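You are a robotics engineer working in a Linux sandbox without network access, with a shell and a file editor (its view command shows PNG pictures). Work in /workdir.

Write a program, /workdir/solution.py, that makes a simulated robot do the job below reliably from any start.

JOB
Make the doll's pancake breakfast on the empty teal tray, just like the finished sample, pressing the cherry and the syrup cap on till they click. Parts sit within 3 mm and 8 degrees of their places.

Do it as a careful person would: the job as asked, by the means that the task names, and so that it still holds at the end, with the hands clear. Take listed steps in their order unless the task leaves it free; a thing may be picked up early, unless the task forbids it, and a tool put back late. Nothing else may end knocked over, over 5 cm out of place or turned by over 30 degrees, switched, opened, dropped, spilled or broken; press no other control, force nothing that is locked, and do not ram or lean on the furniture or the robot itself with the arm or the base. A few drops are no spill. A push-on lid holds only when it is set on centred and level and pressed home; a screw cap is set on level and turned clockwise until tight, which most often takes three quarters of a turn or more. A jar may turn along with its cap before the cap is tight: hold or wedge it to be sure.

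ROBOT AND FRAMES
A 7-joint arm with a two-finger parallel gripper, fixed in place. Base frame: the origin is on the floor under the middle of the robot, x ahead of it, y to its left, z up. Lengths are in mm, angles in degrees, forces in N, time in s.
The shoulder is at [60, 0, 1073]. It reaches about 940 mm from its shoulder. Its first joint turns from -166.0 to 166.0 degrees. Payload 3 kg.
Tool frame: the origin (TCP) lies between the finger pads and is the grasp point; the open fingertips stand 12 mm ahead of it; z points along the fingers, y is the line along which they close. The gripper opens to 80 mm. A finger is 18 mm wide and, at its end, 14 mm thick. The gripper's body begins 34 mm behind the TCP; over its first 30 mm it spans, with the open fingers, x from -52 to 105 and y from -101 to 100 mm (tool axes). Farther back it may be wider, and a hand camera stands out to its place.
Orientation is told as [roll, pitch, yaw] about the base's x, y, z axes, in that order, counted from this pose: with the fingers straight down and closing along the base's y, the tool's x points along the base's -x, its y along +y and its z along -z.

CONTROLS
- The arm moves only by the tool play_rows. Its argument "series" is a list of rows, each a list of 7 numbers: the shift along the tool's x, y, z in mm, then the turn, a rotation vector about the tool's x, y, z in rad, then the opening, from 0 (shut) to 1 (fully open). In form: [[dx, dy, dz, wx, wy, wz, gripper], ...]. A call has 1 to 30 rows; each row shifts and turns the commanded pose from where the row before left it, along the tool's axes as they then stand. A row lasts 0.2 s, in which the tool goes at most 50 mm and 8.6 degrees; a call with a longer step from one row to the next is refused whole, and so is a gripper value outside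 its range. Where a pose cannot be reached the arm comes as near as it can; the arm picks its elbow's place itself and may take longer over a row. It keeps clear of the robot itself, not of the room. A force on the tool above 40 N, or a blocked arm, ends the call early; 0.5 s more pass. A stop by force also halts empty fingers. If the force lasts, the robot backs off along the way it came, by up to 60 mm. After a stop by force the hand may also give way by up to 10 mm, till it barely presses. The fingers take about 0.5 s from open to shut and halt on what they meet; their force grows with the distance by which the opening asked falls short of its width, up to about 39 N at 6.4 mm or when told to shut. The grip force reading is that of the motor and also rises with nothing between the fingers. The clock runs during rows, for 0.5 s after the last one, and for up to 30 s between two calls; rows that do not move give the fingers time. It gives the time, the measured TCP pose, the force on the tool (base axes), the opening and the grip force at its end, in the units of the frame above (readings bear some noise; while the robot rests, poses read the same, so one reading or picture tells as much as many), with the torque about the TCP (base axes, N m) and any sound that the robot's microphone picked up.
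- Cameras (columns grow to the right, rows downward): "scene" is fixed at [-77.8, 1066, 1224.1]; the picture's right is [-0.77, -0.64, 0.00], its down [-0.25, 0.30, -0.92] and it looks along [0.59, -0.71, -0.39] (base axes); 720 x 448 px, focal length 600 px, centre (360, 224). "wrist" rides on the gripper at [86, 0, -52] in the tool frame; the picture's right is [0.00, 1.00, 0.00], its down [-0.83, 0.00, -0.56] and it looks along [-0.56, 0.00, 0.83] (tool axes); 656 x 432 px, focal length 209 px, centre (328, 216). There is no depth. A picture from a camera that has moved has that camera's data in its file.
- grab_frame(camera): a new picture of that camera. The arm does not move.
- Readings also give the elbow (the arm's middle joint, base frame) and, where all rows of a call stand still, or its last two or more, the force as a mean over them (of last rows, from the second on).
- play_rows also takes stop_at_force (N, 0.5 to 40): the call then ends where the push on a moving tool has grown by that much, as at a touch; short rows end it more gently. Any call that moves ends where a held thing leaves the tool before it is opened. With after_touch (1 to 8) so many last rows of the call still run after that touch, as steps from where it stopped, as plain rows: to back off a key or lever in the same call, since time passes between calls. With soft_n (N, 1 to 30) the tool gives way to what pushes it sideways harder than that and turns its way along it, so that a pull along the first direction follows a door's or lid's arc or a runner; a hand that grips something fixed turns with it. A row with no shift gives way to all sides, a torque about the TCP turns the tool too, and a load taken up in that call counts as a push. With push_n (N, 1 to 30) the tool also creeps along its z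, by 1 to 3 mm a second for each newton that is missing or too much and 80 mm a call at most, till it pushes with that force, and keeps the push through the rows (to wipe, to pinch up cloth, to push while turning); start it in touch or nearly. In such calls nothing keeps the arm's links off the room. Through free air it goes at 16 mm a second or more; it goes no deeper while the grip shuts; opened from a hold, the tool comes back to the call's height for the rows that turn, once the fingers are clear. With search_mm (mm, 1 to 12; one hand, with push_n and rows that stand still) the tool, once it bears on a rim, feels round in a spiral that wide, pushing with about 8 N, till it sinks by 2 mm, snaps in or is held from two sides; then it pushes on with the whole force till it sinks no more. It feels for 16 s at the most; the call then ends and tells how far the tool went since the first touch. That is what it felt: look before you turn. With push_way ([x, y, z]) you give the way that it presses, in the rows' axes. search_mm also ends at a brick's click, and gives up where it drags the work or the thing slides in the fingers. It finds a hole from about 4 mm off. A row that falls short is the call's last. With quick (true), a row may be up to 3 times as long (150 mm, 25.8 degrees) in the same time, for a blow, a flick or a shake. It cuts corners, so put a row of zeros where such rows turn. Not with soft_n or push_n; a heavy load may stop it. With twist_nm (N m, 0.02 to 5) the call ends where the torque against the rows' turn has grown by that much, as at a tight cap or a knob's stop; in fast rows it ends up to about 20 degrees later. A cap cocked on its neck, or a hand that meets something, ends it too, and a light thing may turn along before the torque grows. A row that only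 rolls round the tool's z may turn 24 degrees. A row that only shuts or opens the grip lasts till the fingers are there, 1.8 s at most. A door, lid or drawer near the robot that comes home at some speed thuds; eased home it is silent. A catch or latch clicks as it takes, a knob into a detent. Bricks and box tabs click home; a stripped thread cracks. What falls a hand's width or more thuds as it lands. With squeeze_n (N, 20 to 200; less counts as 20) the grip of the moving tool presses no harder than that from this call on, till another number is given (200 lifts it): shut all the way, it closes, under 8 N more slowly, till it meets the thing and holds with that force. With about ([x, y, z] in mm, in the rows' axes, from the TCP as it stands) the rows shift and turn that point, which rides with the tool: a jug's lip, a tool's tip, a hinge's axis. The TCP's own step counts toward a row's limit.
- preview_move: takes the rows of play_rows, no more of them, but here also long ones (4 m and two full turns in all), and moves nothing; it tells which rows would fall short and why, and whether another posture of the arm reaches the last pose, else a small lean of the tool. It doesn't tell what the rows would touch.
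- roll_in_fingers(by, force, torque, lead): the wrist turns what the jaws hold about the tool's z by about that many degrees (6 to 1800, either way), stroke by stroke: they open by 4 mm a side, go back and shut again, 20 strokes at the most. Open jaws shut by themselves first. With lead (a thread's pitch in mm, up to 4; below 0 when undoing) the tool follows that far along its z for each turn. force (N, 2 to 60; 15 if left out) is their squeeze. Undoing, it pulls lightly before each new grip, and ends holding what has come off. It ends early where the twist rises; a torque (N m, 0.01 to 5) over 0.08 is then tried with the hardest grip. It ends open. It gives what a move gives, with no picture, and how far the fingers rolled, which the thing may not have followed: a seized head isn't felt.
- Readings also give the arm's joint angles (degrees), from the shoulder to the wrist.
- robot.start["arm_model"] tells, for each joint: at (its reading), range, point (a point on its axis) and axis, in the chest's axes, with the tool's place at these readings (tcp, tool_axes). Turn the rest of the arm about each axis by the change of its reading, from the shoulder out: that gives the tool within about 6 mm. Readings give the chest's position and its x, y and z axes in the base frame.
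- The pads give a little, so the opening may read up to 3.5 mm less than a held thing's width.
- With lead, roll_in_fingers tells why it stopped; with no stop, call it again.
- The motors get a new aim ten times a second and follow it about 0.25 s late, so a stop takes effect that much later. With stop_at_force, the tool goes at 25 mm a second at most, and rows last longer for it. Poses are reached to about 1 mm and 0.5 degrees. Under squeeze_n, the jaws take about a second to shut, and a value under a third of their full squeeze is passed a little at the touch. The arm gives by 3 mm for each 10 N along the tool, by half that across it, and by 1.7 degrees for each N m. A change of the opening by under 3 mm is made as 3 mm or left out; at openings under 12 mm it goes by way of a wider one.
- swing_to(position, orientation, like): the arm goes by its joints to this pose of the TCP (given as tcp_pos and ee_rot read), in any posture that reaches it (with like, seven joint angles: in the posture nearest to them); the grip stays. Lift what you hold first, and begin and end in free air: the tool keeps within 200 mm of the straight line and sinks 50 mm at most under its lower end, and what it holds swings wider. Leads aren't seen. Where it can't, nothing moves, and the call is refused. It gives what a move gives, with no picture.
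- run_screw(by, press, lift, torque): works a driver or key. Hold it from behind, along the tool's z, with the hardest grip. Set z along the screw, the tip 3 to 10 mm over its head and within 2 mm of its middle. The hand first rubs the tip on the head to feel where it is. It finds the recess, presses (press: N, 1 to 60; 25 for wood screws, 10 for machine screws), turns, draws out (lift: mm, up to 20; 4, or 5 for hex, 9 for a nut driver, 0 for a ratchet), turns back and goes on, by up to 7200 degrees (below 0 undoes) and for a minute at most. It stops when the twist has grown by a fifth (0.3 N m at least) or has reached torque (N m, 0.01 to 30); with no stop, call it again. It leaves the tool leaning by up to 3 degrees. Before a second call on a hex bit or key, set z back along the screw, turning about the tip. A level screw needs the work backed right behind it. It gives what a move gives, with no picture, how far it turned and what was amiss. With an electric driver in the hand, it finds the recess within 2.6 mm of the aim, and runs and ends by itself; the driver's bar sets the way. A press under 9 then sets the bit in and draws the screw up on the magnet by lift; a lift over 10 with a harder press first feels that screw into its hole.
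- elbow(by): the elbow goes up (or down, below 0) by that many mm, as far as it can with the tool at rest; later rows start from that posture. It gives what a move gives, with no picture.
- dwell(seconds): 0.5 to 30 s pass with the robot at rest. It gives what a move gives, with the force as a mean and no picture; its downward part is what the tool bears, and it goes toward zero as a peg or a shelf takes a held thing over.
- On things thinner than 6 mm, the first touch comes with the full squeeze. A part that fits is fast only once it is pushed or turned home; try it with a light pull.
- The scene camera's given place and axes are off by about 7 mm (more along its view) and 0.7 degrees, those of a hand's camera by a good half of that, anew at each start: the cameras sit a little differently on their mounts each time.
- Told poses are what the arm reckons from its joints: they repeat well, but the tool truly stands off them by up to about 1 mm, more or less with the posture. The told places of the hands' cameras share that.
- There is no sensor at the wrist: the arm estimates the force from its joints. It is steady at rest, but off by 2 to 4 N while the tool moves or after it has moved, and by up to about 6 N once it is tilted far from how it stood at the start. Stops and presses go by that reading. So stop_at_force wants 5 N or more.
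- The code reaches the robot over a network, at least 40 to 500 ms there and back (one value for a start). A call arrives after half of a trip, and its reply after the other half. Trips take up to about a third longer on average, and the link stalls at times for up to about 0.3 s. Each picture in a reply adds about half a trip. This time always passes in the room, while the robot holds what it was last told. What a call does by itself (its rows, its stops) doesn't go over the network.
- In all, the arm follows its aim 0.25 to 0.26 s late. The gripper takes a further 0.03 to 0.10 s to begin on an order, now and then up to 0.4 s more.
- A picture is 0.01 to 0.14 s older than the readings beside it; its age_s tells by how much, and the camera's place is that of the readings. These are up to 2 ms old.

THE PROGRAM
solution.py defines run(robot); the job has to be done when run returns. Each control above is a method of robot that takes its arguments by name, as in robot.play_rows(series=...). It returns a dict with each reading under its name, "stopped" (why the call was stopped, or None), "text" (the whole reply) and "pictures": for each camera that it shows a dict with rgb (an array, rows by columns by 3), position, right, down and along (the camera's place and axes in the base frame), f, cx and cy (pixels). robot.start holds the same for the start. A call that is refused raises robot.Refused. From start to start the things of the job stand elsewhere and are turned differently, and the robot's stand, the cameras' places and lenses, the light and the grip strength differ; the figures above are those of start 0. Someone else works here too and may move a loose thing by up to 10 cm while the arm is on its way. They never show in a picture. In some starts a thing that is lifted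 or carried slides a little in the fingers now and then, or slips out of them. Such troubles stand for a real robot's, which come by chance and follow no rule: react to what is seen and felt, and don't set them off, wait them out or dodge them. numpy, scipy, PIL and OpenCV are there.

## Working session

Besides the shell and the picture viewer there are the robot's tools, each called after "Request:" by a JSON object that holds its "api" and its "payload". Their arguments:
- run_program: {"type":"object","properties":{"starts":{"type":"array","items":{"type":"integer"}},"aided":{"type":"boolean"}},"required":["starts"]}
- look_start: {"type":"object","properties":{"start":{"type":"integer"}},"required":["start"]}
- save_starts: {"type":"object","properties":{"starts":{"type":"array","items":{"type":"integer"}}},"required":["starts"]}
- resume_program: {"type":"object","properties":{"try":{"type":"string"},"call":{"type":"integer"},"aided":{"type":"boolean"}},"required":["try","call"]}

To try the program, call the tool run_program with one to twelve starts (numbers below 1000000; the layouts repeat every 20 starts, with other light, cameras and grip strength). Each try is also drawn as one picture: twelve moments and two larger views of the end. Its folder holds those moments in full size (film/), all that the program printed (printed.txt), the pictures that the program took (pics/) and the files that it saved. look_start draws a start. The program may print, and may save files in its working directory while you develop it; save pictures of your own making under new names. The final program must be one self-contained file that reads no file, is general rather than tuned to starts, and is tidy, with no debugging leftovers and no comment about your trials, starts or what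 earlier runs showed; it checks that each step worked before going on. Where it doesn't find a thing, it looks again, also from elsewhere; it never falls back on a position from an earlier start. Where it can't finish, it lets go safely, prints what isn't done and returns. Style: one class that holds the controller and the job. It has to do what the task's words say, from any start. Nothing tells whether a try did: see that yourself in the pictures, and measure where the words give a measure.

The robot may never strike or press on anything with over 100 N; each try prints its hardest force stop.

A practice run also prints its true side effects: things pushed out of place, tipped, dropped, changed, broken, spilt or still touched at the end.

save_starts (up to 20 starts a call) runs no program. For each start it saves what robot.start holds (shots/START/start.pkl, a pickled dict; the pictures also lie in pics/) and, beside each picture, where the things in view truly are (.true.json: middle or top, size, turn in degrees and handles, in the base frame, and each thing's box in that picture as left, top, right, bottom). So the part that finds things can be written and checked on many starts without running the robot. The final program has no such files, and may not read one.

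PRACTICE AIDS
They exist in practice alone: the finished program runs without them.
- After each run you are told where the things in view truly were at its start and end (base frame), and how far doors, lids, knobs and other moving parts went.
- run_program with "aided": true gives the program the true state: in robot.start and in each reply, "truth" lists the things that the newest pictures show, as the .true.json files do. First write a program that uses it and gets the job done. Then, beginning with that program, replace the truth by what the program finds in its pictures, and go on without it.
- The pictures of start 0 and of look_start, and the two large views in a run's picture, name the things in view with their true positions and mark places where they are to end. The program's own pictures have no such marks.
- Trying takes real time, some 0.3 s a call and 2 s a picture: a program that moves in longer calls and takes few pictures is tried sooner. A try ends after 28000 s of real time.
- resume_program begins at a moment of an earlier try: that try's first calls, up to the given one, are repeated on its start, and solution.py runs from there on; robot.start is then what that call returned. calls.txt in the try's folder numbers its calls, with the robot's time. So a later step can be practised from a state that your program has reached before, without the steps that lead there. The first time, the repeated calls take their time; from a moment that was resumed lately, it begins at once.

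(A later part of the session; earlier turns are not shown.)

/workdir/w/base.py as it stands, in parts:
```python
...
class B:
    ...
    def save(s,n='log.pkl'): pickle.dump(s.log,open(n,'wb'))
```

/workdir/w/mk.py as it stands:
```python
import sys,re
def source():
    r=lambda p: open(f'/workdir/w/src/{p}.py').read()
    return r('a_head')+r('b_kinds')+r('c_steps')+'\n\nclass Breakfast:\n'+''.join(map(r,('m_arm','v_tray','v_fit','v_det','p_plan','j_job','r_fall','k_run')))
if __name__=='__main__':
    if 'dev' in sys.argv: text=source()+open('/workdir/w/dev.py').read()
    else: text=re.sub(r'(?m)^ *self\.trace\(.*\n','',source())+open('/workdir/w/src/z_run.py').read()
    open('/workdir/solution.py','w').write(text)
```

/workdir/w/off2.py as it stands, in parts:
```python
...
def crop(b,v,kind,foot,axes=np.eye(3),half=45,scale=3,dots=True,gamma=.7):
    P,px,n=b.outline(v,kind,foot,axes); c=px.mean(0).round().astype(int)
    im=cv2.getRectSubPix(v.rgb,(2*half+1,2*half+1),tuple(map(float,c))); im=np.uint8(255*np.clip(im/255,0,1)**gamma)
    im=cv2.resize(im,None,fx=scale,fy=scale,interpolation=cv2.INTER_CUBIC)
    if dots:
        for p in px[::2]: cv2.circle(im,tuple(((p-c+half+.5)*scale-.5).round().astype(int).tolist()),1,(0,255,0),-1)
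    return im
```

View /workdir/w/a.png

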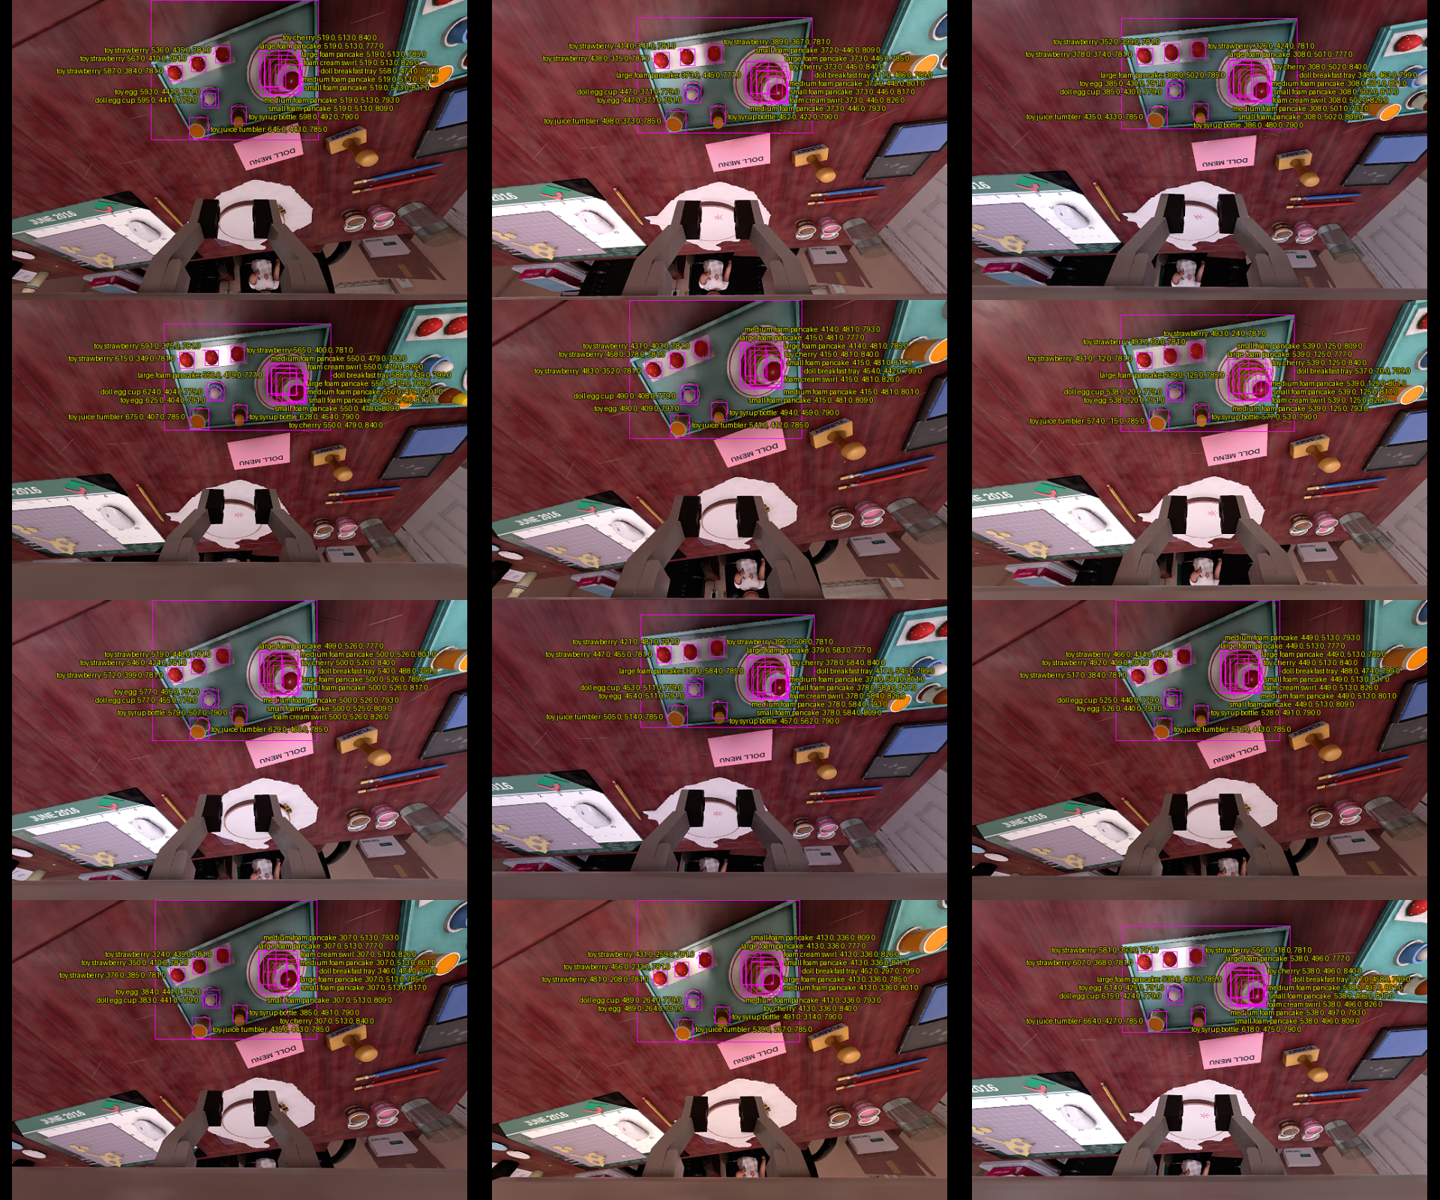

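```bash
cd /workdir/runs; for d in 054_*; do echo "== $d"; ls $d/pics | tail -4 | tr '\n' ' '; echo; ls $d/film | tail -3 | tr '\n' ' '; echo; grep -i -c click $d/calls.txt; done; ls 054_start20000; cat 054_start20000/printed.txt; head -20 054_start20000/calls.txt | cut -c1-250
```

```text
== 054_start20000
448_wrist.json 448_wrist.png 457_wrist.json 457_wrist.png 
09_444s.png 10_551s.png 11_675s.png 
0
== 054_start20030
565_wrist.json 565_wrist.png 574_wrist.json 574_wrist.png 
09_594s.png 10_737s.png 11_899s.png 
0
== 054_start20051
587_wrist.json 587_wrist.png 597_wrist.json 597_wrist.png 
09_701s.png 10_911s.png 11_966s.png 
0
== 054_start20072
541_wrist.json 541_wrist.png 550_wrist.json 550_wrist.png 
09_572s.png 10_783s.png 11_891s.png 
0
== 054_start20093
470_wrist.json 470_wrist.png 480_wrist.json 480_wrist.png 
09_492s.png 10_610s.png 11_724s.png 
0
== 054_start20114
456_wrist.json 456_wrist.png 465_wrist.json 465_wrist.png 
09_531s.png 10_658s.png 11_791s.png 
0
== 054_start20135
493_wrist.json 493_wrist.png 501_wrist.json 501_wrist.png 
09_485s.png 10_601s.png 11_718s.png 
0
== 054_start20156
454_wrist.json 454_wrist.png 463_wrist.json 463_wrist.png 
09_476s.png 10_590s.png 11_728s.png 
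0
== 054_start20177
473_wrist.json 473_wrist.png 482_wrist.json 482_wrist.png 
09_484s.png 10_597s.png 11_714s.png 
0
== 054_start20198
453_wrist.json 453_wrist.png 462_wrist.json 462_wrist.png 
09_442s.png 10_548s.png 11_675s.png 
0
== 054_start20219
442_wrist.json 442_wrist.png 451_wrist.json 451_wrist.png 
09_442s.png 10_547s.png 11_673s.png 
0
== 054_start20225
502_wrist.json 502_wrist.png 511_wrist.json 511_wrist.png 
09_625s.png 10_858s.png 11_920s.png 
0
calls.txt
film
film.png
pics
printed.txt
solution.py
the strawberry does not show clearly
The breakfast is made.
1 3.4 s play_rows
2 3.5 s grab_frame
3 5.6 s play_rows
4 5.7 s grab_frame
5 8.5 s play_rows
6 8.6 s grab_frame
7 12.6 s play_rows
8 12.7 s grab_frame
9 15.9 s play_rows
10 15.9 s grab_frame
11 19.4 s play_rows
12 19.4 s grab_frame
13 22.9 s play_rows
14 22.9 s grab_frame
15 24.5 s play_rows
16 24.6 s grab_frame
17 33.5 s play_rows
18 34.9 s play_rows
19 39.5 s play_rows
20 41.1 s play_rows
```

```bash
cd /workdir/w; cat src/j_job.py
```

```text
    # ------------------------------------------------------------------ the table

    def survey(self, spots):
        """Looks over the table: notes the sample, the loose parts and tall clutter."""
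        self.rise()
        self.opening = 80.0
        views = [self.look_down(on_tray(self.tray, (u, v, 0)), 230) for u, v in spots]
        if not self.samples:
            trays = [fit for view in views for fit in self.seek_tray(view, self.tray[2])
                     if np.linalg.norm(fit[1][:2] - self.tray[:2]) > TRAY_SIZE[1]]
            self.samples = [max(trays, key=lambda fit: fit[2])[1]] if trays else []
        self.note(views)
        self.carve(views)

    def things(self):
        """The kind and foot of every part whose place is known."""
        return ([(part.kind, part.foot) for part in self.loose]
                + [(step.kind, on_tray(self.tray, step.seat)) for step in self.placed]
                + [(step.kind, on_tray(sample, step.seat)) for sample in self.samples for step in STEPS])

    def carve(self, views):
        """Notes as clutter what looks wooden from every side, and the unseen space above and around that."""
        if self.space is None:
            self.space = on_tray(self.tray, np.moveaxis(np.mgrid[-500:560:6, -300:300:6, 38:90:10], 0, -1))
            self.votes = np.zeros((2, *self.space.shape[:3]))
        for view in views:
            free, pixels = view.free.copy(), self.project(view, self.space).reshape(len(self.space), -1, 2)
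            for kind, foot in self.things():
                ends = np.vstack([circle(0, 0, kind.radius + 3, z, 12)[0] for z in (0, kind.height + 2)])
                cv2.fillConvexPoly(free, cv2.convexHull(np.int32(self.project(view, foot + ends))), 0)
            red, green, blue = self.sample(view.rgb, pixels, cv2.INTER_LINEAR).transpose(2, 0, 1)
            shown = self.sample(free, pixels, cv2.INTER_NEAREST) > 0
            self.votes += np.reshape([shown, shown & (green > 1.3 * blue + 2) & (red > 1.1 * green)], self.votes.shape)
        seen, wooden = self.votes
        possible = wooden >= 0.7 * seen
        nearby = cv2.boxFilter(np.uint8((possible & (seen >= 2)).any(axis=2)), -1, (7, 7), normalize=False)
        self.clutter = self.space[possible & (nearby[..., None] > 2)]  # the thin spindle does not count

    def on_a_tray(self, foot):
        return any((np.abs(in_tray(tray, foot)[:2]) < TRAY_SIZE / 2 + 4).all() for tray in [self.tray, *self.samples])

    def note(self, views, centre=None):
        """Brings the list of loose parts up to date with what the views show."""
        for part in self.loose:
            if sum(self.shows(view, part.kind, part.foot) for view in views) >= 2:
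                part.foot, score = self.rate(views, part.kind, part.foot)
                part.score = max(score, part.score) if score > 0.3 else 0
        found = [part for part in self.detect(views, self.tray[2], centre) if not self.on_a_tray(part.foot)]
        self.loose = self.distinct(self.loose + found)

    def known(self, kind):
        """The surest loose part of a kind, or None; the table is searched again if none is known."""
        for spots in (None, *SEARCHES):
            if spots:
                self.survey(spots)
            parts = [part for part in self.loose if part.kind is kind]
            if parts:
                return max(parts, key=lambda part: part.score)
        return None

    def missing(self, kind):
        """Whether fewer loose parts of a kind are known than are still needed."""
        return (sum(part.kind is kind for part in self.loose)
                < sum(step.kind is kind for step in STEPS if step not in self.placed))

    def forget(self, part):
        self.loose = [other for other in self.loose if other is not part]

    # ------------------------------------------------------------------ taking a part

    def approach(self, step, part):
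        """Brings the open hand over a part and measures it afresh; returns it and where to grip."""
        kind = step.kind
        spin = self.label_error(part.views, part.foot)[0] if kind is BOTTLE else None
        plan = self.plan_grasp(part, on_tray(self.tray, step.seat), spin)
        axes, spot, earlier = tool_axes(*plan.attitude), part.foot, part.views
        self.rise()
        self.straighten()
        self.opening = 2 * kind.radius + 10
        above = np.r_[spot[:2], self.tray[2] + TRAVEL]
        aside = 60 * axes[:, 1] * np.sign(axes[:, 1] @ (self.tcp - spot) + 0.1)
        views = [self.look_from(above + aside + (axes @ CAMERA) * UP, [plan.attitude])]
        self.move(above)
        self.move(spot + 68 * UP)
        views.append(self.look())
        self.note(views, spot)
        self.carve(views)
        parts = [part for part in self.loose if part.kind is kind and np.linalg.norm(part.foot - spot) < 10]
        if not parts:
            raise Trouble(f"the {kind.name} is not where it was seen")
        part = parts[0]
        part.foot, _ = self.rate(views, kind, part.foot)
        self.trace("near", foot=part.foot, kind=kind, scores=[self.rate([view], kind, part.foot)[1] for view in views])
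        if self.rate([view for view in views if self.shows(view, kind, part.foot)][-1:], kind, part.foot)[1] < 0.3:
            self.forget(part)
            raise Trouble(f"the {kind.name} does not show clearly")
        if self.clearance(self.obstacles(part), part.foot + plan.offset, axes,
                          self.hand_boxes(self.opening)) < min(plan.room - 1, 3):
            raise Trouble(f"something stands too near the {kind.name}")
        part.views = views + earlier
        self.tried.append(plan.attitude[0])
        return part, part.foot + plan.offset

    def grip(self, kind, foot, position):
        """Brings the open fingers down to a position and shuts them on the part with this foot."""
        self.move(position + (kind.height - kind.tip + 6) * UP)
        if self.lower(position + 5 * UP, 3) > 2:
            raise Trouble(f"the fingers met something beside the {kind.name}")
        self.lower(position, 1)
        self.set_fingers(0)
        self.held = SimpleNamespace(kind=kind, foot=(foot - self.tcp) @ self.tool * [1, 0, 1],
                                    pitch=self.bearing[1], yaw=None)
        if not self.holding():
            self.release()
            raise Trouble(f"the fingers missed the {kind.name}")

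    def pick(self, step, part):
        part, position = self.approach(step, part)
        self.grip(step.kind, part.foot, position)
        self.forget(part)
        if not self.on_a_tray(part.foot):
            self.cleared.append(part.foot.copy())
        if step.kind is BOTTLE:
            self.held.yaw = self.bearing[0] + self.label_error([self.look()] + part.views, part.foot)[0]

    # ------------------------------------------------------------------ placing it

    def lower(self, goal, step=1.5):
        """Goes down to a goal or till something firm is met; returns the height that is left."""
        for _ in range(5):
            before = self.tcp[2]
            if not self.move(goal, step=step, touch=TOUCH) or self.tcp[2] > before - 1.2 or self.tcp[2] < goal[2] + 3:
                break
        return self.tcp[2] - goal[2]

    def ferry(self, goal, attitude):
        """Takes the held part to a goal of the TCP or above it, climbing only where the way demands it."""
        kind, points = self.held.kind, self.obstacles()
        around = np.array([[-kind.radius, kind.radius]] * 2 + [[-kind.height, 0]]) + self.held.foot[:, None]
        boxes = np.concatenate([self.hand_boxes(self.width), [around]])
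        way = [(place, axes, self.near(points, place))
               for place, axes in self.path(np.r_[goal[:2], self.aim[2]], *attitude, 12)]
        tallest = max([RIM_TOP + 1] + [part.kind.height for part in self.loose])
        lowest = max(self.aim[2], self.tray[2] + tallest + 10 - tool_axes(*attitude)[2] @ self.held.foot)

        def free_run(height):
            """How many poses of the way follow one another in the clear at a height."""
            return next((count for count, (place, axes, others) in enumerate(way)
                         if self.clearance(others, np.r_[place[:2], height], axes, boxes) < 9), len(way))

        high = max(lowest, goal[2])
        while free_run(high) < len(way) and high < self.tray[2] + TRAVEL + 12:
            high += 8
        stages = [(height, free_run(height) - 2) for height in np.arange(lowest, high - 15, 8)]
        low, count = max(stages, key=lambda stage: (high - stage[0]) * stage[1], default=(high, 0))
        if count > 2:
            place, axes, _ = way[count]
            self.move(np.r_[self.aim[:2], low], step=15)
            self.move(np.r_[place[:2], low], tool_angles(axes)[:2], step=30)
            return self.ferry(goal, attitude)
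        if high > self.aim[2] + 1:
            self.move(np.r_[self.aim[:2], high], step=15)
        self.move(np.r_[goal[:2], high], attitude, step=30)

    def carry(self, foot, attitude):
        """Carries the held part's foot to a place."""
        goal = foot - tool_axes(*attitude) @ self.held.foot
        self.ferry(goal, attitude)
        if self.aim[2] > goal[2] + 1:
            self.move(goal, step=15)

    def skirt(self, twist):
        """Takes the held part round the tray to the plate's side, so that it passes over no placed part."""
        for u, v in SKIRT:
            spot = on_tray(self.tray, (u, v, 40))
            attitude = (self.heading(spot) + twist, self.held.pitch)
            if in_tray(self.tray, self.aim)[0] > u + 20 and not self.strain(spot, tool_axes(*attitude)):
                self.ferry(spot, attitude)

    def release(self):
        kind, self.held = self.held.kind, None
        self.set_fingers(2 * kind.radius + 8)
        self.move(self.aim + 20 * UP, step=8)

    def put_down(self):
        """Sets the held part down on the table, on the roomiest spot that a part was taken from."""
        kind, points = self.held.kind, self.obstacles()
        spot = max(self.cleared, key=lambda spot: min(110, np.linalg.norm((points - spot)[:, :2], axis=1).min())
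                   - 0.3 * max(0, abs(np.linalg.norm((spot - self.shoulder)[:2]) - 550) - 90)
                   - 0.02 * np.linalg.norm(spot - self.tcp))
        attitude = self.plan_release(spot, yaw=self.held.yaw).attitude
        self.carry(spot + 22 * UP, attitude)
        self.lower(spot - tool_axes(*attitude) @ self.held.foot - 2.5 * UP)
        self.release()
        self.loose.append(SimpleNamespace(kind=kind, foot=spot.copy(), score=0.5, views=[]))

    def hover(self, step):
        """Carries the held part over its seat; returns how to let go of it and the tray's pose from there."""
        depth = step.entry - step.seat[2]
        for _ in range(3):
            seat = on_tray(self.tray, step.seat)
            plan = self.plan_release(seat, (0,) if step.click else np.arange(0, depth - 3, 1.0), self.held.yaw)
            if plan.room < -1:
                raise Trouble(f"the hand has no room at the seat of the {step.kind.name}")
            if step.entry == SPINDLE_TOP:
                self.skirt(self.twist(seat, plan.attitude[0]))
            self.carry(seat + (depth + 14) * UP, plan.attitude)
            tray, marks = self.fit_tray(self.look(), self.tray)
            self.trace("hover", step=step, plan=plan, tray=tray, marks=marks)
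            if marks > 40 and np.linalg.norm(tray[:2] - self.tray[:2]) < (4 if marks > 100 else 2.5):
                return plan, self.tray + np.clip((marks - 80) / 60, 0, 1) * (tray - self.tray) * [1, 1, 0, 1]
            self.follow_tray()
        raise Trouble("the tray does not show where it stood")

    def place(self, step):
        kind, depth = step.kind, step.entry - step.seat[2]
        plan, tray = self.hover(step)
        axes = tool_axes(*plan.attitude)
        ringed = step.seat[2] == TRAY_FLOOR  # a part that bears on a ring's wall cants in the fingers
        for nudge in [NUDGES[max(0, self.misses - 1)] / 2] if ringed else NUDGES:
            goal = on_tray(tray, step.seat) + turn(plan.attitude[0])[:, :2] @ nudge - axes @ self.held.foot
            self.clicked = False
            self.move(goal + (depth + 8) * UP, step=3)
            self.lower(goal + (plan.lift if kind.soft and plan.lift else -1.5) * UP)
            left = self.tcp[2] - goal[2]
            self.trace("down", left=left, clicked=self.clicked)
            if self.clicked or left < max(depth - 3, plan.lift + 1.5):
                break
            self.move(self.aim + 4 * UP, step=3)
        else:
            self.misses += 1
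            raise Trouble(f"the {kind.name} does not go onto its seat")
        for force in (12, 18):
            if step.click and not self.clicked:
                self.move(np.r_[self.aim[:2], goal[2] - 8], step=1, touch=force)
                self.trace("press", left=self.tcp[2] - goal[2], clicked=self.clicked)
                self.move(np.r_[self.aim[:2], self.tcp[2]])
        self.release()
        if step.click and not self.clicked:
            self.press(on_tray(tray, step.seat) + kind.height * UP)
        self.rise(step.seat[2] + 75)

    def press(self, top):
        """Presses on a part's top with the shut fingertips till it clicks."""
        self.move(top + 24 * UP, (self.bearing[0], 0), step=10)
        self.set_fingers(0)
        self.lower(top + 13 * UP)
        for force in (12, 20, 28):
            if not self.clicked:
                self.move(top + 2 * UP, step=1, touch=force)
                self.trace("top press", left=self.tcp[2] - top[2] - 12, clicked=self.clicked)
        self.move(top + 24 * UP, step=5)
        self.opening = 40.0

    def seated(self, step):
        """The foot of the part on a step's seat; None if it does not show there from any side."""
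        seat = on_tray(self.tray, step.seat)
        for twist in (None, -45, 135):
            if twist is not None:
                self.rise()
                self.move(np.r_[seat[:2], self.tray[2] + TRAVEL + step.seat[2] / 2], (self.heading(seat) + twist, 0))
            view = self.look()
            tray, marks = self.fit_tray(view, self.tray)
            foot, score = self.rate([view], step.kind._replace(channel=None), on_tray(tray, step.seat))
            off = in_tray(tray, foot) - step.seat
            if marks > 100 and np.linalg.norm(tray[:2] - self.tray[:2]) > 1.5:
                self.tray = np.r_[tray[:2], self.tray[2], tray[3]]
            self.trace("check", off=off, score=score, marks=marks, clicked=self.clicked)
            if score > 0.3 and np.linalg.norm(off) < 3:
                return foot
        return None

    def check(self, step):
        """Makes sure that the part just let go sits on its seat, has clicked and faces the right way."""
        if step.kind is EGG:
            waist = on_tray(self.tray, step.seat) + FALLEN[EGG].waist * UP
            posture = self.posture(self.look_round(waist + 66 * UP), EGG, waist, (0, 22, 38))
            if posture.lean and posture.score > 0.6:
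                posture.waist[2] = waist[2]
                self.take_tilted(EGG, posture, [0], 13.2, 6)
                raise Trouble("the egg leans in its cup")
        foot = self.seated(step)
        if foot is None:
            raise Trouble(f"the {step.kind.name} does not show on its seat")
        if step.click and not self.clicked:
            self.press(foot + step.kind.height * UP)
            if not self.clicked:
                raise Trouble(f"the {step.kind.name} did not click")
        if step.kind is BOTTLE:
            views = []
            for side in (0, 180, 90, -90):
                self.move(self.aim, (self.tray[3] + LABEL_BEARING + 180 + side, 0))
                views.append(self.look())
                foot, _ = self.rate(views, BOTTLE, foot)
                error, shown = self.label_error(views, foot)
                self.trace("label", error=error, shown=shown)
                if shown > 0.6:
                    break
            if abs(error) > (3 if len(self.tried) < 4 else 6):  # pressing the cap on may turn it a little more
                self.loose.append(SimpleNamespace(kind=BOTTLE, foot=foot, score=1.0, views=views))
                raise Trouble("the bottle's label faces the wrong way")
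```

```bash
cd /workdir/runs; python - <<'E'
import glob
from PIL import Image
ds=sorted(glob.glob('054_*'))
W=Image.new('RGB',(3*656,4*330))
for i,d in enumerate(ds):
    p=sorted(glob.glob(d+'/pics/*_wrist.png'))[-1]
    im=Image.open(p).convert('RGB')
    W.paste(im.crop((0,0,656,330)),((i%3)*656,(i//3)*330))
W.save('/workdir/w/a.png')
E
cat /workdir/w/src/k_run.py /workdir/w/src/z_run.py
```

```text
    # ------------------------------------------------------------------ the job

    def recover(self, trouble):
        """Tells what went wrong, and leaves the hand empty and clear."""
        print(trouble)
        self.trace("trouble", text=str(trouble))
        for last in (False, False, True):
            try:
                self.bearing = tool_angles(self.aim_axes)[:2]
                if self.held:
                    self.put_down()
                return self.rise()
            except (Trouble, self.robot.Refused):
                if last:
                    raise

    def due(self, step):
        """Whether a step is still to do and all that lies under its part is there."""
        return step not in self.placed and all(
            other in self.placed for other in STEPS[:STEPS.index(step)] if other.seat[:2] == step.seat[:2])

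    def build(self, step):
        """Brings a part onto its seat; after a mishap it begins anew."""
        self.tried, self.misses = [], 0
        for _ in range(7):
            try:
                part = self.known(step.kind)
                if part is None:
                    return print(f"no {step.kind.name} was found")
                if step.kind is CHERRY and self.mishaps[CHERRY]:
                    self.check_cherry(part)
                self.pick(step, part)
                self.place(step)
                self.check(step)
                return self.placed.append(step)
            except (Trouble, self.robot.Refused) as trouble:
                spot = self.tcp
                self.mishaps[step.kind].append(spot)
                self.recover(trouble)
                if self.on_a_tray(spot):  # there a lost part would be in the way
                    self.retrieve(step)

    def retrieve(self, step):
        """Goes back to where things went wrong with a missing part, till it stands again."""
        spots = self.mishaps[step.kind]
        for _ in range(4):
            if spots and self.missing(step.kind):
                try:
                    self.rescue(step.kind, spots.pop())
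                except (Trouble, self.robot.Refused) as trouble:
                    spots.append(self.tcp)
                    self.recover(trouble)

    def finish(self):
        """Lets go of what is still held, takes the hand away and tells what is not done."""
        try:
            if self.held:
                self.lower(np.r_[self.aim[:2], self.tray[2] + 14])
                self.release()
            if self.tray is not None:
                self.rise(200)
        except (Trouble, self.robot.Refused) as trouble:
            print(trouble)
        missing = [step.kind.name for step in STEPS if step not in self.placed]
        print("Not done: " + ", ".join(missing) if missing else "The breakfast is made.")

    def run(self):
        try:
            self.find_tray()
            self.feel_height()
            self.survey(SEARCHES[0])
            for task in (self.build, self.retrieve, self.build, self.retrieve, self.build):
                for step in filter(self.due, STEPS):
                    task(step)
        except (Trouble, self.robot.Refused) as trouble:
            print(trouble)
        self.finish()


def run(robot):
    Breakfast(robot).run()
```

View /workdir/w/a.png

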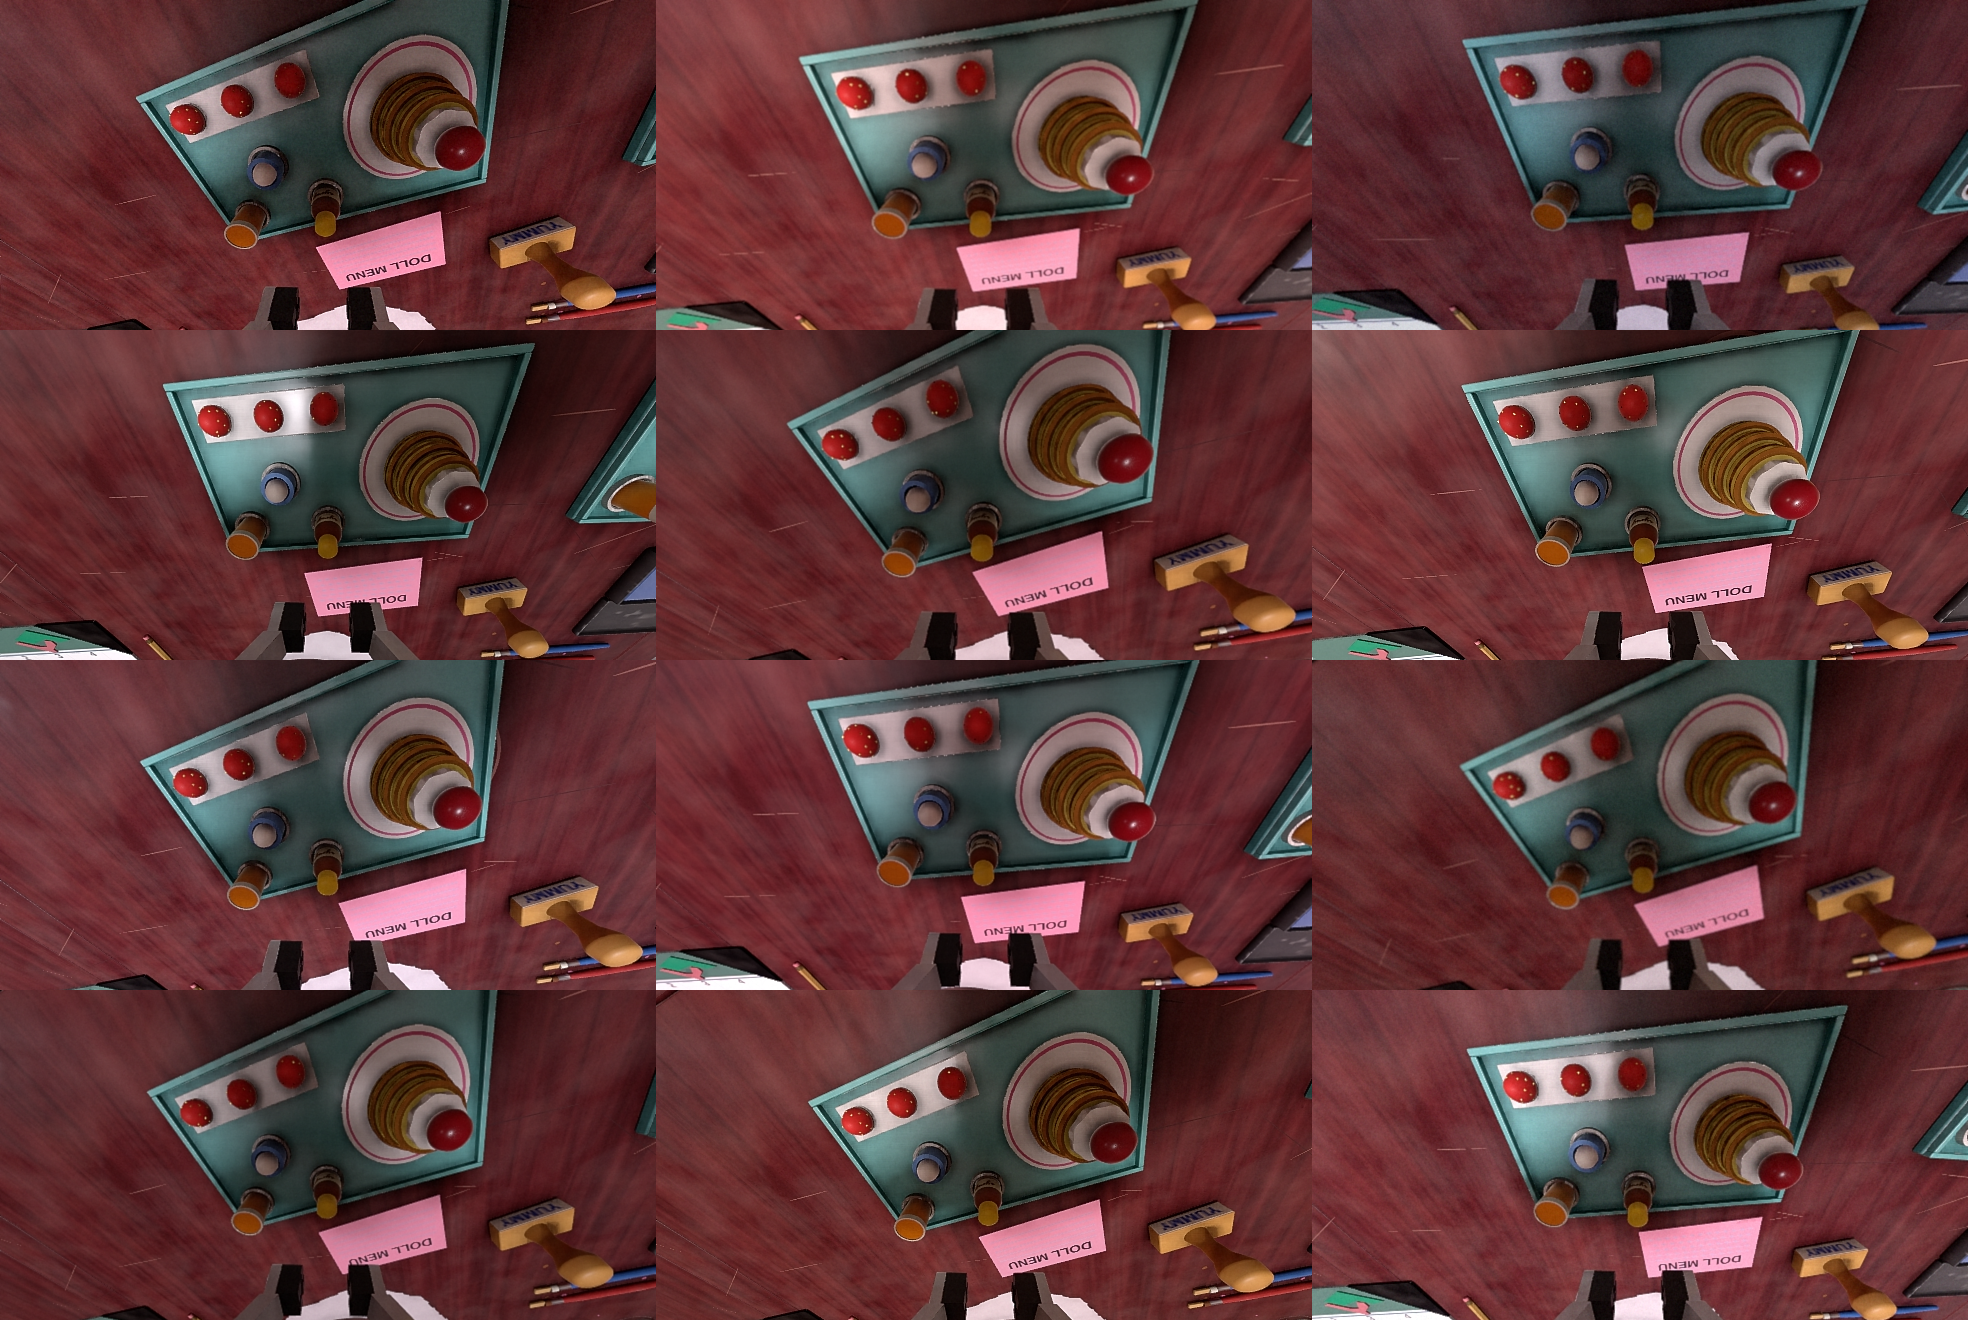

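```bash
cd /workdir/runs; python - <<'E'
import glob
from PIL import Image
ds=sorted(glob.glob('054_*'))
W=Image.new('RGB',(4*480,3*400))
for i,d in enumerate(ds):
    p=sorted(glob.glob(d+'/pics/*_wrist.png'))[-1]
    im=Image.open(p).convert('RGB')
    W.paste(im.crop((205,125,361,255)).resize((480,400),Image.LANCZOS).point(lambda v:min(255,int(v*1.5))),((i%4)*480,(i//4)*400))
W.save('/workdir/w/a.png')
E
cat /workdir/w/src/m_arm.py; cat /workdir/w/dev.py
```

```text
    """The arm's controller, its eyes and the job."""

    def __init__(self, robot):
        self.robot = robot
        self.shoulder = np.add(robot.start["arm_model"]["point"][1], robot.start["chest position"])
        self.clicked = False
        self.read(robot.start)
        self.aim, self.aim_axes, self.opening = self.tcp, self.tool, 80.0
        self.bearing = tool_angles(self.tool)[:2]  # the yaw and pitch that moves keep to
        self.mount = np.zeros(6)            # the wrist camera's shift (mm) and turn (0.01 rad)
        self.gain = np.ones(3, np.float32)  # its white balance
        self.tray, self.samples, self.clutter = None, [], np.zeros((0, 3))
        self.space, self.votes = None, None  # points that the hand's body passes; how often seen, how often wooden
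        self.loose, self.placed, self.cleared = [], [], []
        self.mishaps = {kind: [] for kind in KINDS}  # where things went wrong with each kind
        self.held, self.tried, self.misses = None, [], 0

    # ------------------------------------------------------------------ the arm

    def read(self, reply):
        self.tcp, self.tool = np.array(reply["tcp_pos"], float), tool_axes(*reply["ee_rot"][::-1])
        self.width, self.joints = reply["gripper_width"], reply["joint angles"]
        heard = " ".join(line for line in reply["text"].splitlines() if line.startswith("heard"))
        self.clicked |= "snap" in heard or "click" in heard

    def heading(self, position):
        return np.degrees(np.arctan2(*(position - self.shoulder)[1::-1]))

    def twist(self, position, yaw):
        return (yaw - self.heading(position) + 135) % 360 - 135

    def stretch(self, position, axes):
        """The distance from the shoulder to the wrist when the tool has this pose."""
        flange = position - 210 * axes[:, 2] - self.shoulder
        outward = flange - (flange @ axes[:, 2]) * axes[:, 2]
        return np.linalg.norm(flange - 88 * outward / np.linalg.norm(outward))

    def strain(self, position, axes):
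        """How far a pose lies beyond what the arm reaches with ease; the wrist bends outward only so far."""
        stretch, lean = self.stretch(position, axes), axes[:, 2] @ turn(self.heading(position))[:, 0]
        distance = np.linalg.norm((position - self.shoulder)[:2])
        return max(0, stretch - REACH[1], REACH[0] - stretch, 290 + 300 * lean - distance)

    def within_reach(self, position, axes, limits=REACH):
        """The nearest place at the same height and heading that the arm reaches with ease."""
        outward = turn(self.heading(position))[:, 0]
        for _ in range(10):
            stretch = self.stretch(position, axes)
            position = position + outward * (np.clip(stretch, *limits) - stretch)
        return position

    def path(self, position, yaw, pitch, step):
        """Poses along the straight way to a pose, with the wrist kept inside its range."""
        start_yaw, *tilts = tool_angles(self.aim_axes)
        start = np.r_[self.aim, self.twist(self.aim, start_yaw), tilts]
        change = np.r_[position, self.twist(position, yaw), pitch, 0] - start
        swing = np.abs(change[3:]).sum() + 1.6 * abs(self.heading(position) - self.heading(self.aim))
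        count = int(max(np.linalg.norm(change[:3]) / step, swing / 7)) + 1
        stops = start + np.arange(1, count + 1)[:, None] / count * change
        poses = [(stop[:3], tool_axes(stop[3] + self.heading(stop[:3]), *stop[4:])) for stop in stops]
        limits = sorted([*REACH, self.stretch(self.aim, self.aim_axes), self.stretch(*poses[-1])])[::3]
        return [(self.within_reach(place, axes, limits), axes) for place, axes in poses]

    def play(self, poses, **options):
        """Plays rows through these poses; returns why they were stopped, or None."""
        rows, (place, axes) = [], (self.aim, self.aim_axes)
        for next_place, next_axes in poses:
            spin = Rotation.from_matrix(axes.T @ next_axes).as_rotvec()
            rows.append([*((next_place - place) @ axes).tolist(), *spin.tolist(), self.opening / 80])
            place, axes = next_place, next_axes
        reply = self.robot.play_rows(series=rows, squeeze_n=SQUEEZE, **options)
        self.read(reply)
        short = "out of reach" in reply["text"]
        stopped = reply["stopped"] or ("out of reach" if short and np.linalg.norm(self.tcp - place) > 5 else None)
        # The joints stick a little, so the reading only nudges the reckoned aim.
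        trust = 1.0 if stopped or short else 0.25
        self.aim = place + trust * (self.tcp - place)
        self.aim_axes = axes @ Rotation.from_rotvec(
            trust * Rotation.from_matrix(axes.T @ self.tool).as_rotvec()).as_matrix()
        return stopped

    def move(self, position, attitude=None, step=33.0, touch=None):
        """Moves in a straight line; with touch (N), returns whether a touch ended the move."""
        self.bearing = self.bearing if attitude is None else attitude
        options = {} if touch is None else {"stop_at_force": touch}
        for _ in range(12):
            poses = self.path(position, *self.bearing, step)
            stopped = self.play((poses + poses[-1:])[:30], **options)
            if self.held and not self.holding():
                kind, self.held = self.held.kind, None
                raise Trouble(f"the {kind.name} slipped out")
            if stopped and "force" in stopped and touch:
                return True
            if stopped and "left the tool" not in stopped:
                raise Trouble(f"the arm was held up ({stopped})")
            if not touch and np.linalg.norm(self.tcp - self.aim) > 4:
                raise Trouble("the arm met something")
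            if not stopped and len(poses) <= 30:
                return False
        raise Trouble("the arm did not arrive")

    def rise(self, height=TRAVEL, step=30.0):
        if self.aim[2] < self.tray[2] + height - 1:
            self.move(np.r_[self.aim[:2], self.tray[2] + height], step=step)

    def straighten(self):
        """The elbow wanders off sideways as the arm works; this brings it back up."""
        if abs(self.joints[2]) > 25:
            self.read(self.robot.elbow(by=200))
        if abs(self.joints[2]) > 55:
            self.rise(TRAVEL + 70)
            yaw, pitch = self.bearing
            self.read(self.robot.swing_to(
                position=self.aim.tolist(), orientation=[0, float(pitch), float(wrapped(yaw))],
                like=[float(self.heading(self.aim)), 15, 0, 120, 0, 70, float(-self.twist(self.aim, yaw))]))

    def set_fingers(self, opening):
        self.opening = float(np.clip(opening, 0, 80))
        if self.play([(self.aim, self.aim_axes)] * 3):
            self.play([(self.aim, self.aim_axes)] * 3)

    def holding(self):
        return self.width > 0.8 * self.held.kind.radius

    def look(self):
        view = self.make_view(self.robot.grab_frame(camera="wrist")["pictures"]["wrist"], self.width)
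        view.rgb *= self.gain
        return view

    def look_from(self, place, attitudes):
        """Takes a picture with the camera at or near a place, in the first attitude that reaches."""
        choices = []
        for attitude in attitudes:
            axes = tool_axes(*attitude)
            wanted = place - axes @ CAMERA
            position = self.within_reach(wanted, axes)
            choices.append((np.linalg.norm(position - wanted) // 20, len(choices), position, attitude))
        self.move(*min(choices)[2:])
        return self.look()

    def look_down(self, spot, height):
        heading = self.heading(spot)
        return self.look_from(spot + height * UP, [(heading, 20), (heading + 180, 20)])


import pickle, time
NAMES={'large foam pancake':LARGE,'medium foam pancake':MEDIUM,'small foam pancake':SMALL,'foam cream swirl':CREAM,'toy strawberry':STRAWBERRY,'doll egg cup':CUP,'toy egg':EGG,'toy juice tumbler':TUMBLER,'toy syrup bottle':BOTTLE,'toy cherry':CHERRY}
class Spy:
    def __init__(s,r): s.r=r; s.start=r.start; s.Refused=r.Refused; s.truth=r.start.get('truth',[]); s.n=0; s.pics=0; s.calls=open('moves.txt','w'); s.owner=None; s.clock=0
    def __getattr__(s,k):
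        def f(**kw):
            o=getattr(s.r,k)(**kw); s.n+=1; s.truth=o.get('truth',s.truth); s.pics+=k=='grab_frame'; s.clock=o.get('clock',s.clock)
            if k!='grab_frame':
                print(s.n,len(kw.get('series',[])),kw.get('stop_at_force'),o['clock'],o['tcp_pos'],o['ee_rot'],o['ft_force'],o['gripper_width'],o['finger_force'],'q',o['joint angles'][2],k if k!='play_rows' else '',o['stopped'],[l for l in o['text'].split('\n') if l.startswith('out of')] or '',[l for l in o['text'].split('\n') if l.startswith('heard')],s.owner.inhand_truth(o) if s.owner else '',file=s.calls,flush=True)
            return o
        return f
def fmt(x):
    if isinstance(x,np.ndarray): return str(np.round(x,1).tolist()).replace(' ','')
    if isinstance(x,(float,np.floating)): return f'{x:.2f}'
    if isinstance(x,Step): return x.kind.name
    if isinstance(x,Kind): return x.name
    if isinstance(x,(tuple,list)): return '('+','.join(map(fmt,x))+')'
    if isinstance(x,SimpleNamespace): return '{'+' '.join(f'{k}={fmt(v)}' for k,v in vars(x).items())+'}'
    return str(x)
class Dev(Breakfast):
    def __init__(s,robot):
        s.out=open('trace.txt','w'); s.views=[]; super().__init__(Spy(robot)); s.robot.owner=s
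    def trace(s,tag,**k):
        if 'tray' in k: k['tray']=k['tray']-s.tray
        print(f'[{s.robot.n} p{s.robot.pics} t{s.robot.clock:.0f}]',tag,' '.join(f'{a}={fmt(b)}' for a,b in k.items()),file=s.out,flush=True)
    def inhand_truth(s,o):
        if not s.held: return ''
        p=np.array(o['tcp_pos']); R=tool_axes(*o['ee_rot'][::-1])
        T=[t for t in s.robot.truth if NAMES.get(t['name']) is s.held.kind]
        if not T: return ''
        t=min(T,key=lambda t:np.linalg.norm(t['centre']-p))
        return f"| {s.held.kind.name} {fmt((t['centre']-p)@R)} tilt {t['tilt']} yaw {t['yaw']}"
    def label_error(s,views,foot):
        e=super().label_error(views,foot); T=[t for t in s.robot.truth if 'bottle' in t['name']]
        s.trace('labelfit',n=len(views),e=e,true=T and wrapped(s.tray[3]-T[0]['yaw'])); return e
    def look(s):
        v=super().look(); s.views.append(dict(n=s.robot.n,told=v.told,tcp=s.tcp,tool=s.tool,width=s.width,held=s.held and dict(vars(s.held),kind=s.held.kind.name),truth=s.robot.truth)); return v
    def find_tray(s):
        super().find_tray(); s.trace('tray',pose=s.tray,mount=s.mount,gain=s.gain)
    def survey(s,*a,**k):
        t=time.process_time(); super().survey(*a,**k)
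        s.trace('survey',cpu=time.process_time()-t,n=len(s.loose),samples=[np.r_[in_tray(s.tray,x[:3])[:2],x[3]-s.tray[3]] for x in s.samples],clutter=len(s.clutter),loose=[(p.kind.name[:8],round(float(p.score),2),in_tray(s.tray,p.foot)[:2].round().astype(int)) for p in s.loose])
    def plan_grasp(s,part,*a,**k):
        p=super().plan_grasp(part,*a,**k); s.trace('grasp',kind=part.kind,at=part.foot,score=part.score,room=p.room,att=p.attitude); return p
    def pick(s,*a,**k):
        super().pick(*a,**k); s.trace('picked',yaw=s.held.yaw,foot=s.held.foot,w=s.width)
    def judge(s):
        s.look_down(on_tray(s.tray,(0,-60,0)),260); T=s.robot.truth
        tr=[t for t in T if 'tray' in t['name']]
        if not tr: return
        tray=np.r_[tr[0]['centre'][:2],760,tr[0]['yaw']]; bad=[]; worst=0
        for st in STEPS:
            c=[t for t in T if NAMES.get(t['name']) is st.kind]
            if st.kind is CAP: continue
            if not c: bad.append(st.kind.name+' unseen'); continue
            want=np.add(st.seat,[0,0,st.kind.height/2]); t=min(c,key=lambda t:np.linalg.norm(in_tray(tray,t['centre'])-want)); off=in_tray(tray,t['centre'])-want
            s.trace('judge',kind=st.kind,off=off,tilt=t['tilt'],yaw=wrapped(t['yaw']-tray[3]))
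            worst=max(worst,np.linalg.norm(off))
            if np.linalg.norm(off)>2.6 or t['tilt']>5 or (st.kind is BOTTLE and abs(wrapped(t['yaw']-tray[3]))>7): bad.append(f"{st.kind.name[:8]} {np.linalg.norm(off):.0f} t{t['tilt']}"+(f" yaw {wrapped(t['yaw']-tray[3])}" if st.kind is BOTTLE else ''))
        print('JUDGE',bad,f'{worst:.1f} t={s.robot.clock:.0f} pics={s.robot.pics}')
    def run(s):
        try:
            super().run()
            if s.robot.truth: s.judge()
        finally:
            pickle.dump(dict(views=s.views,mount=s.mount,gain=s.gain,tray=s.tray,samples=s.samples,clutter=s.clutter,truth0=s.robot.start.get('truth')),open('log.pkl','wb'))
def run(robot):
    Dev(robot).run()
```

View /workdir/w/a.png

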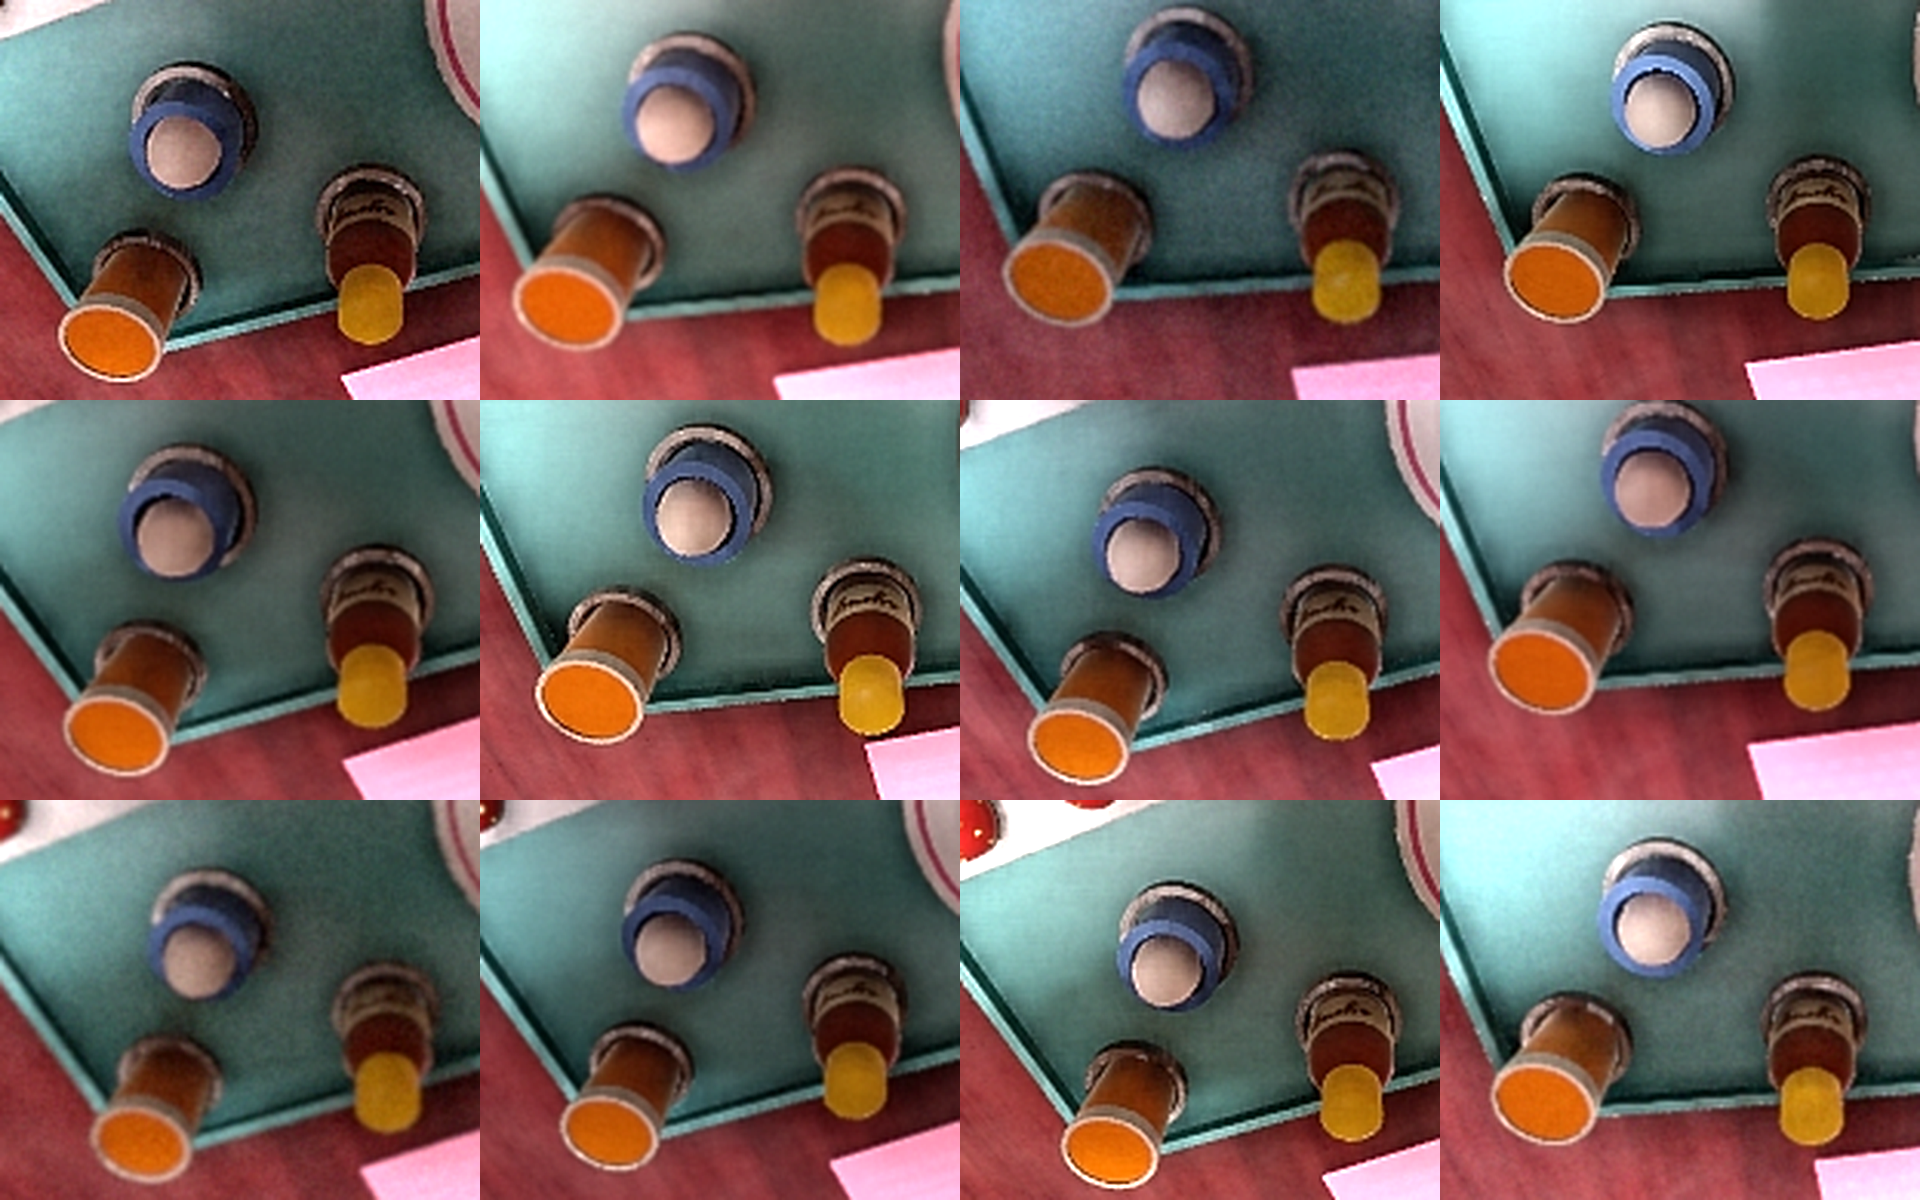

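```bash
cd /workdir/w; python mk.py dev; grep -n "stop" ../runs/05[0-3]_*/moves.txt | grep -v "None \+\[\]" | grep -o "force[^[]*" | sort | uniq -c | sort -rn | head -20
```

```text
    713 force on the tool changed by as much as was asked; the commanded pose now lies on the row's line, as far along as the tool got  
```

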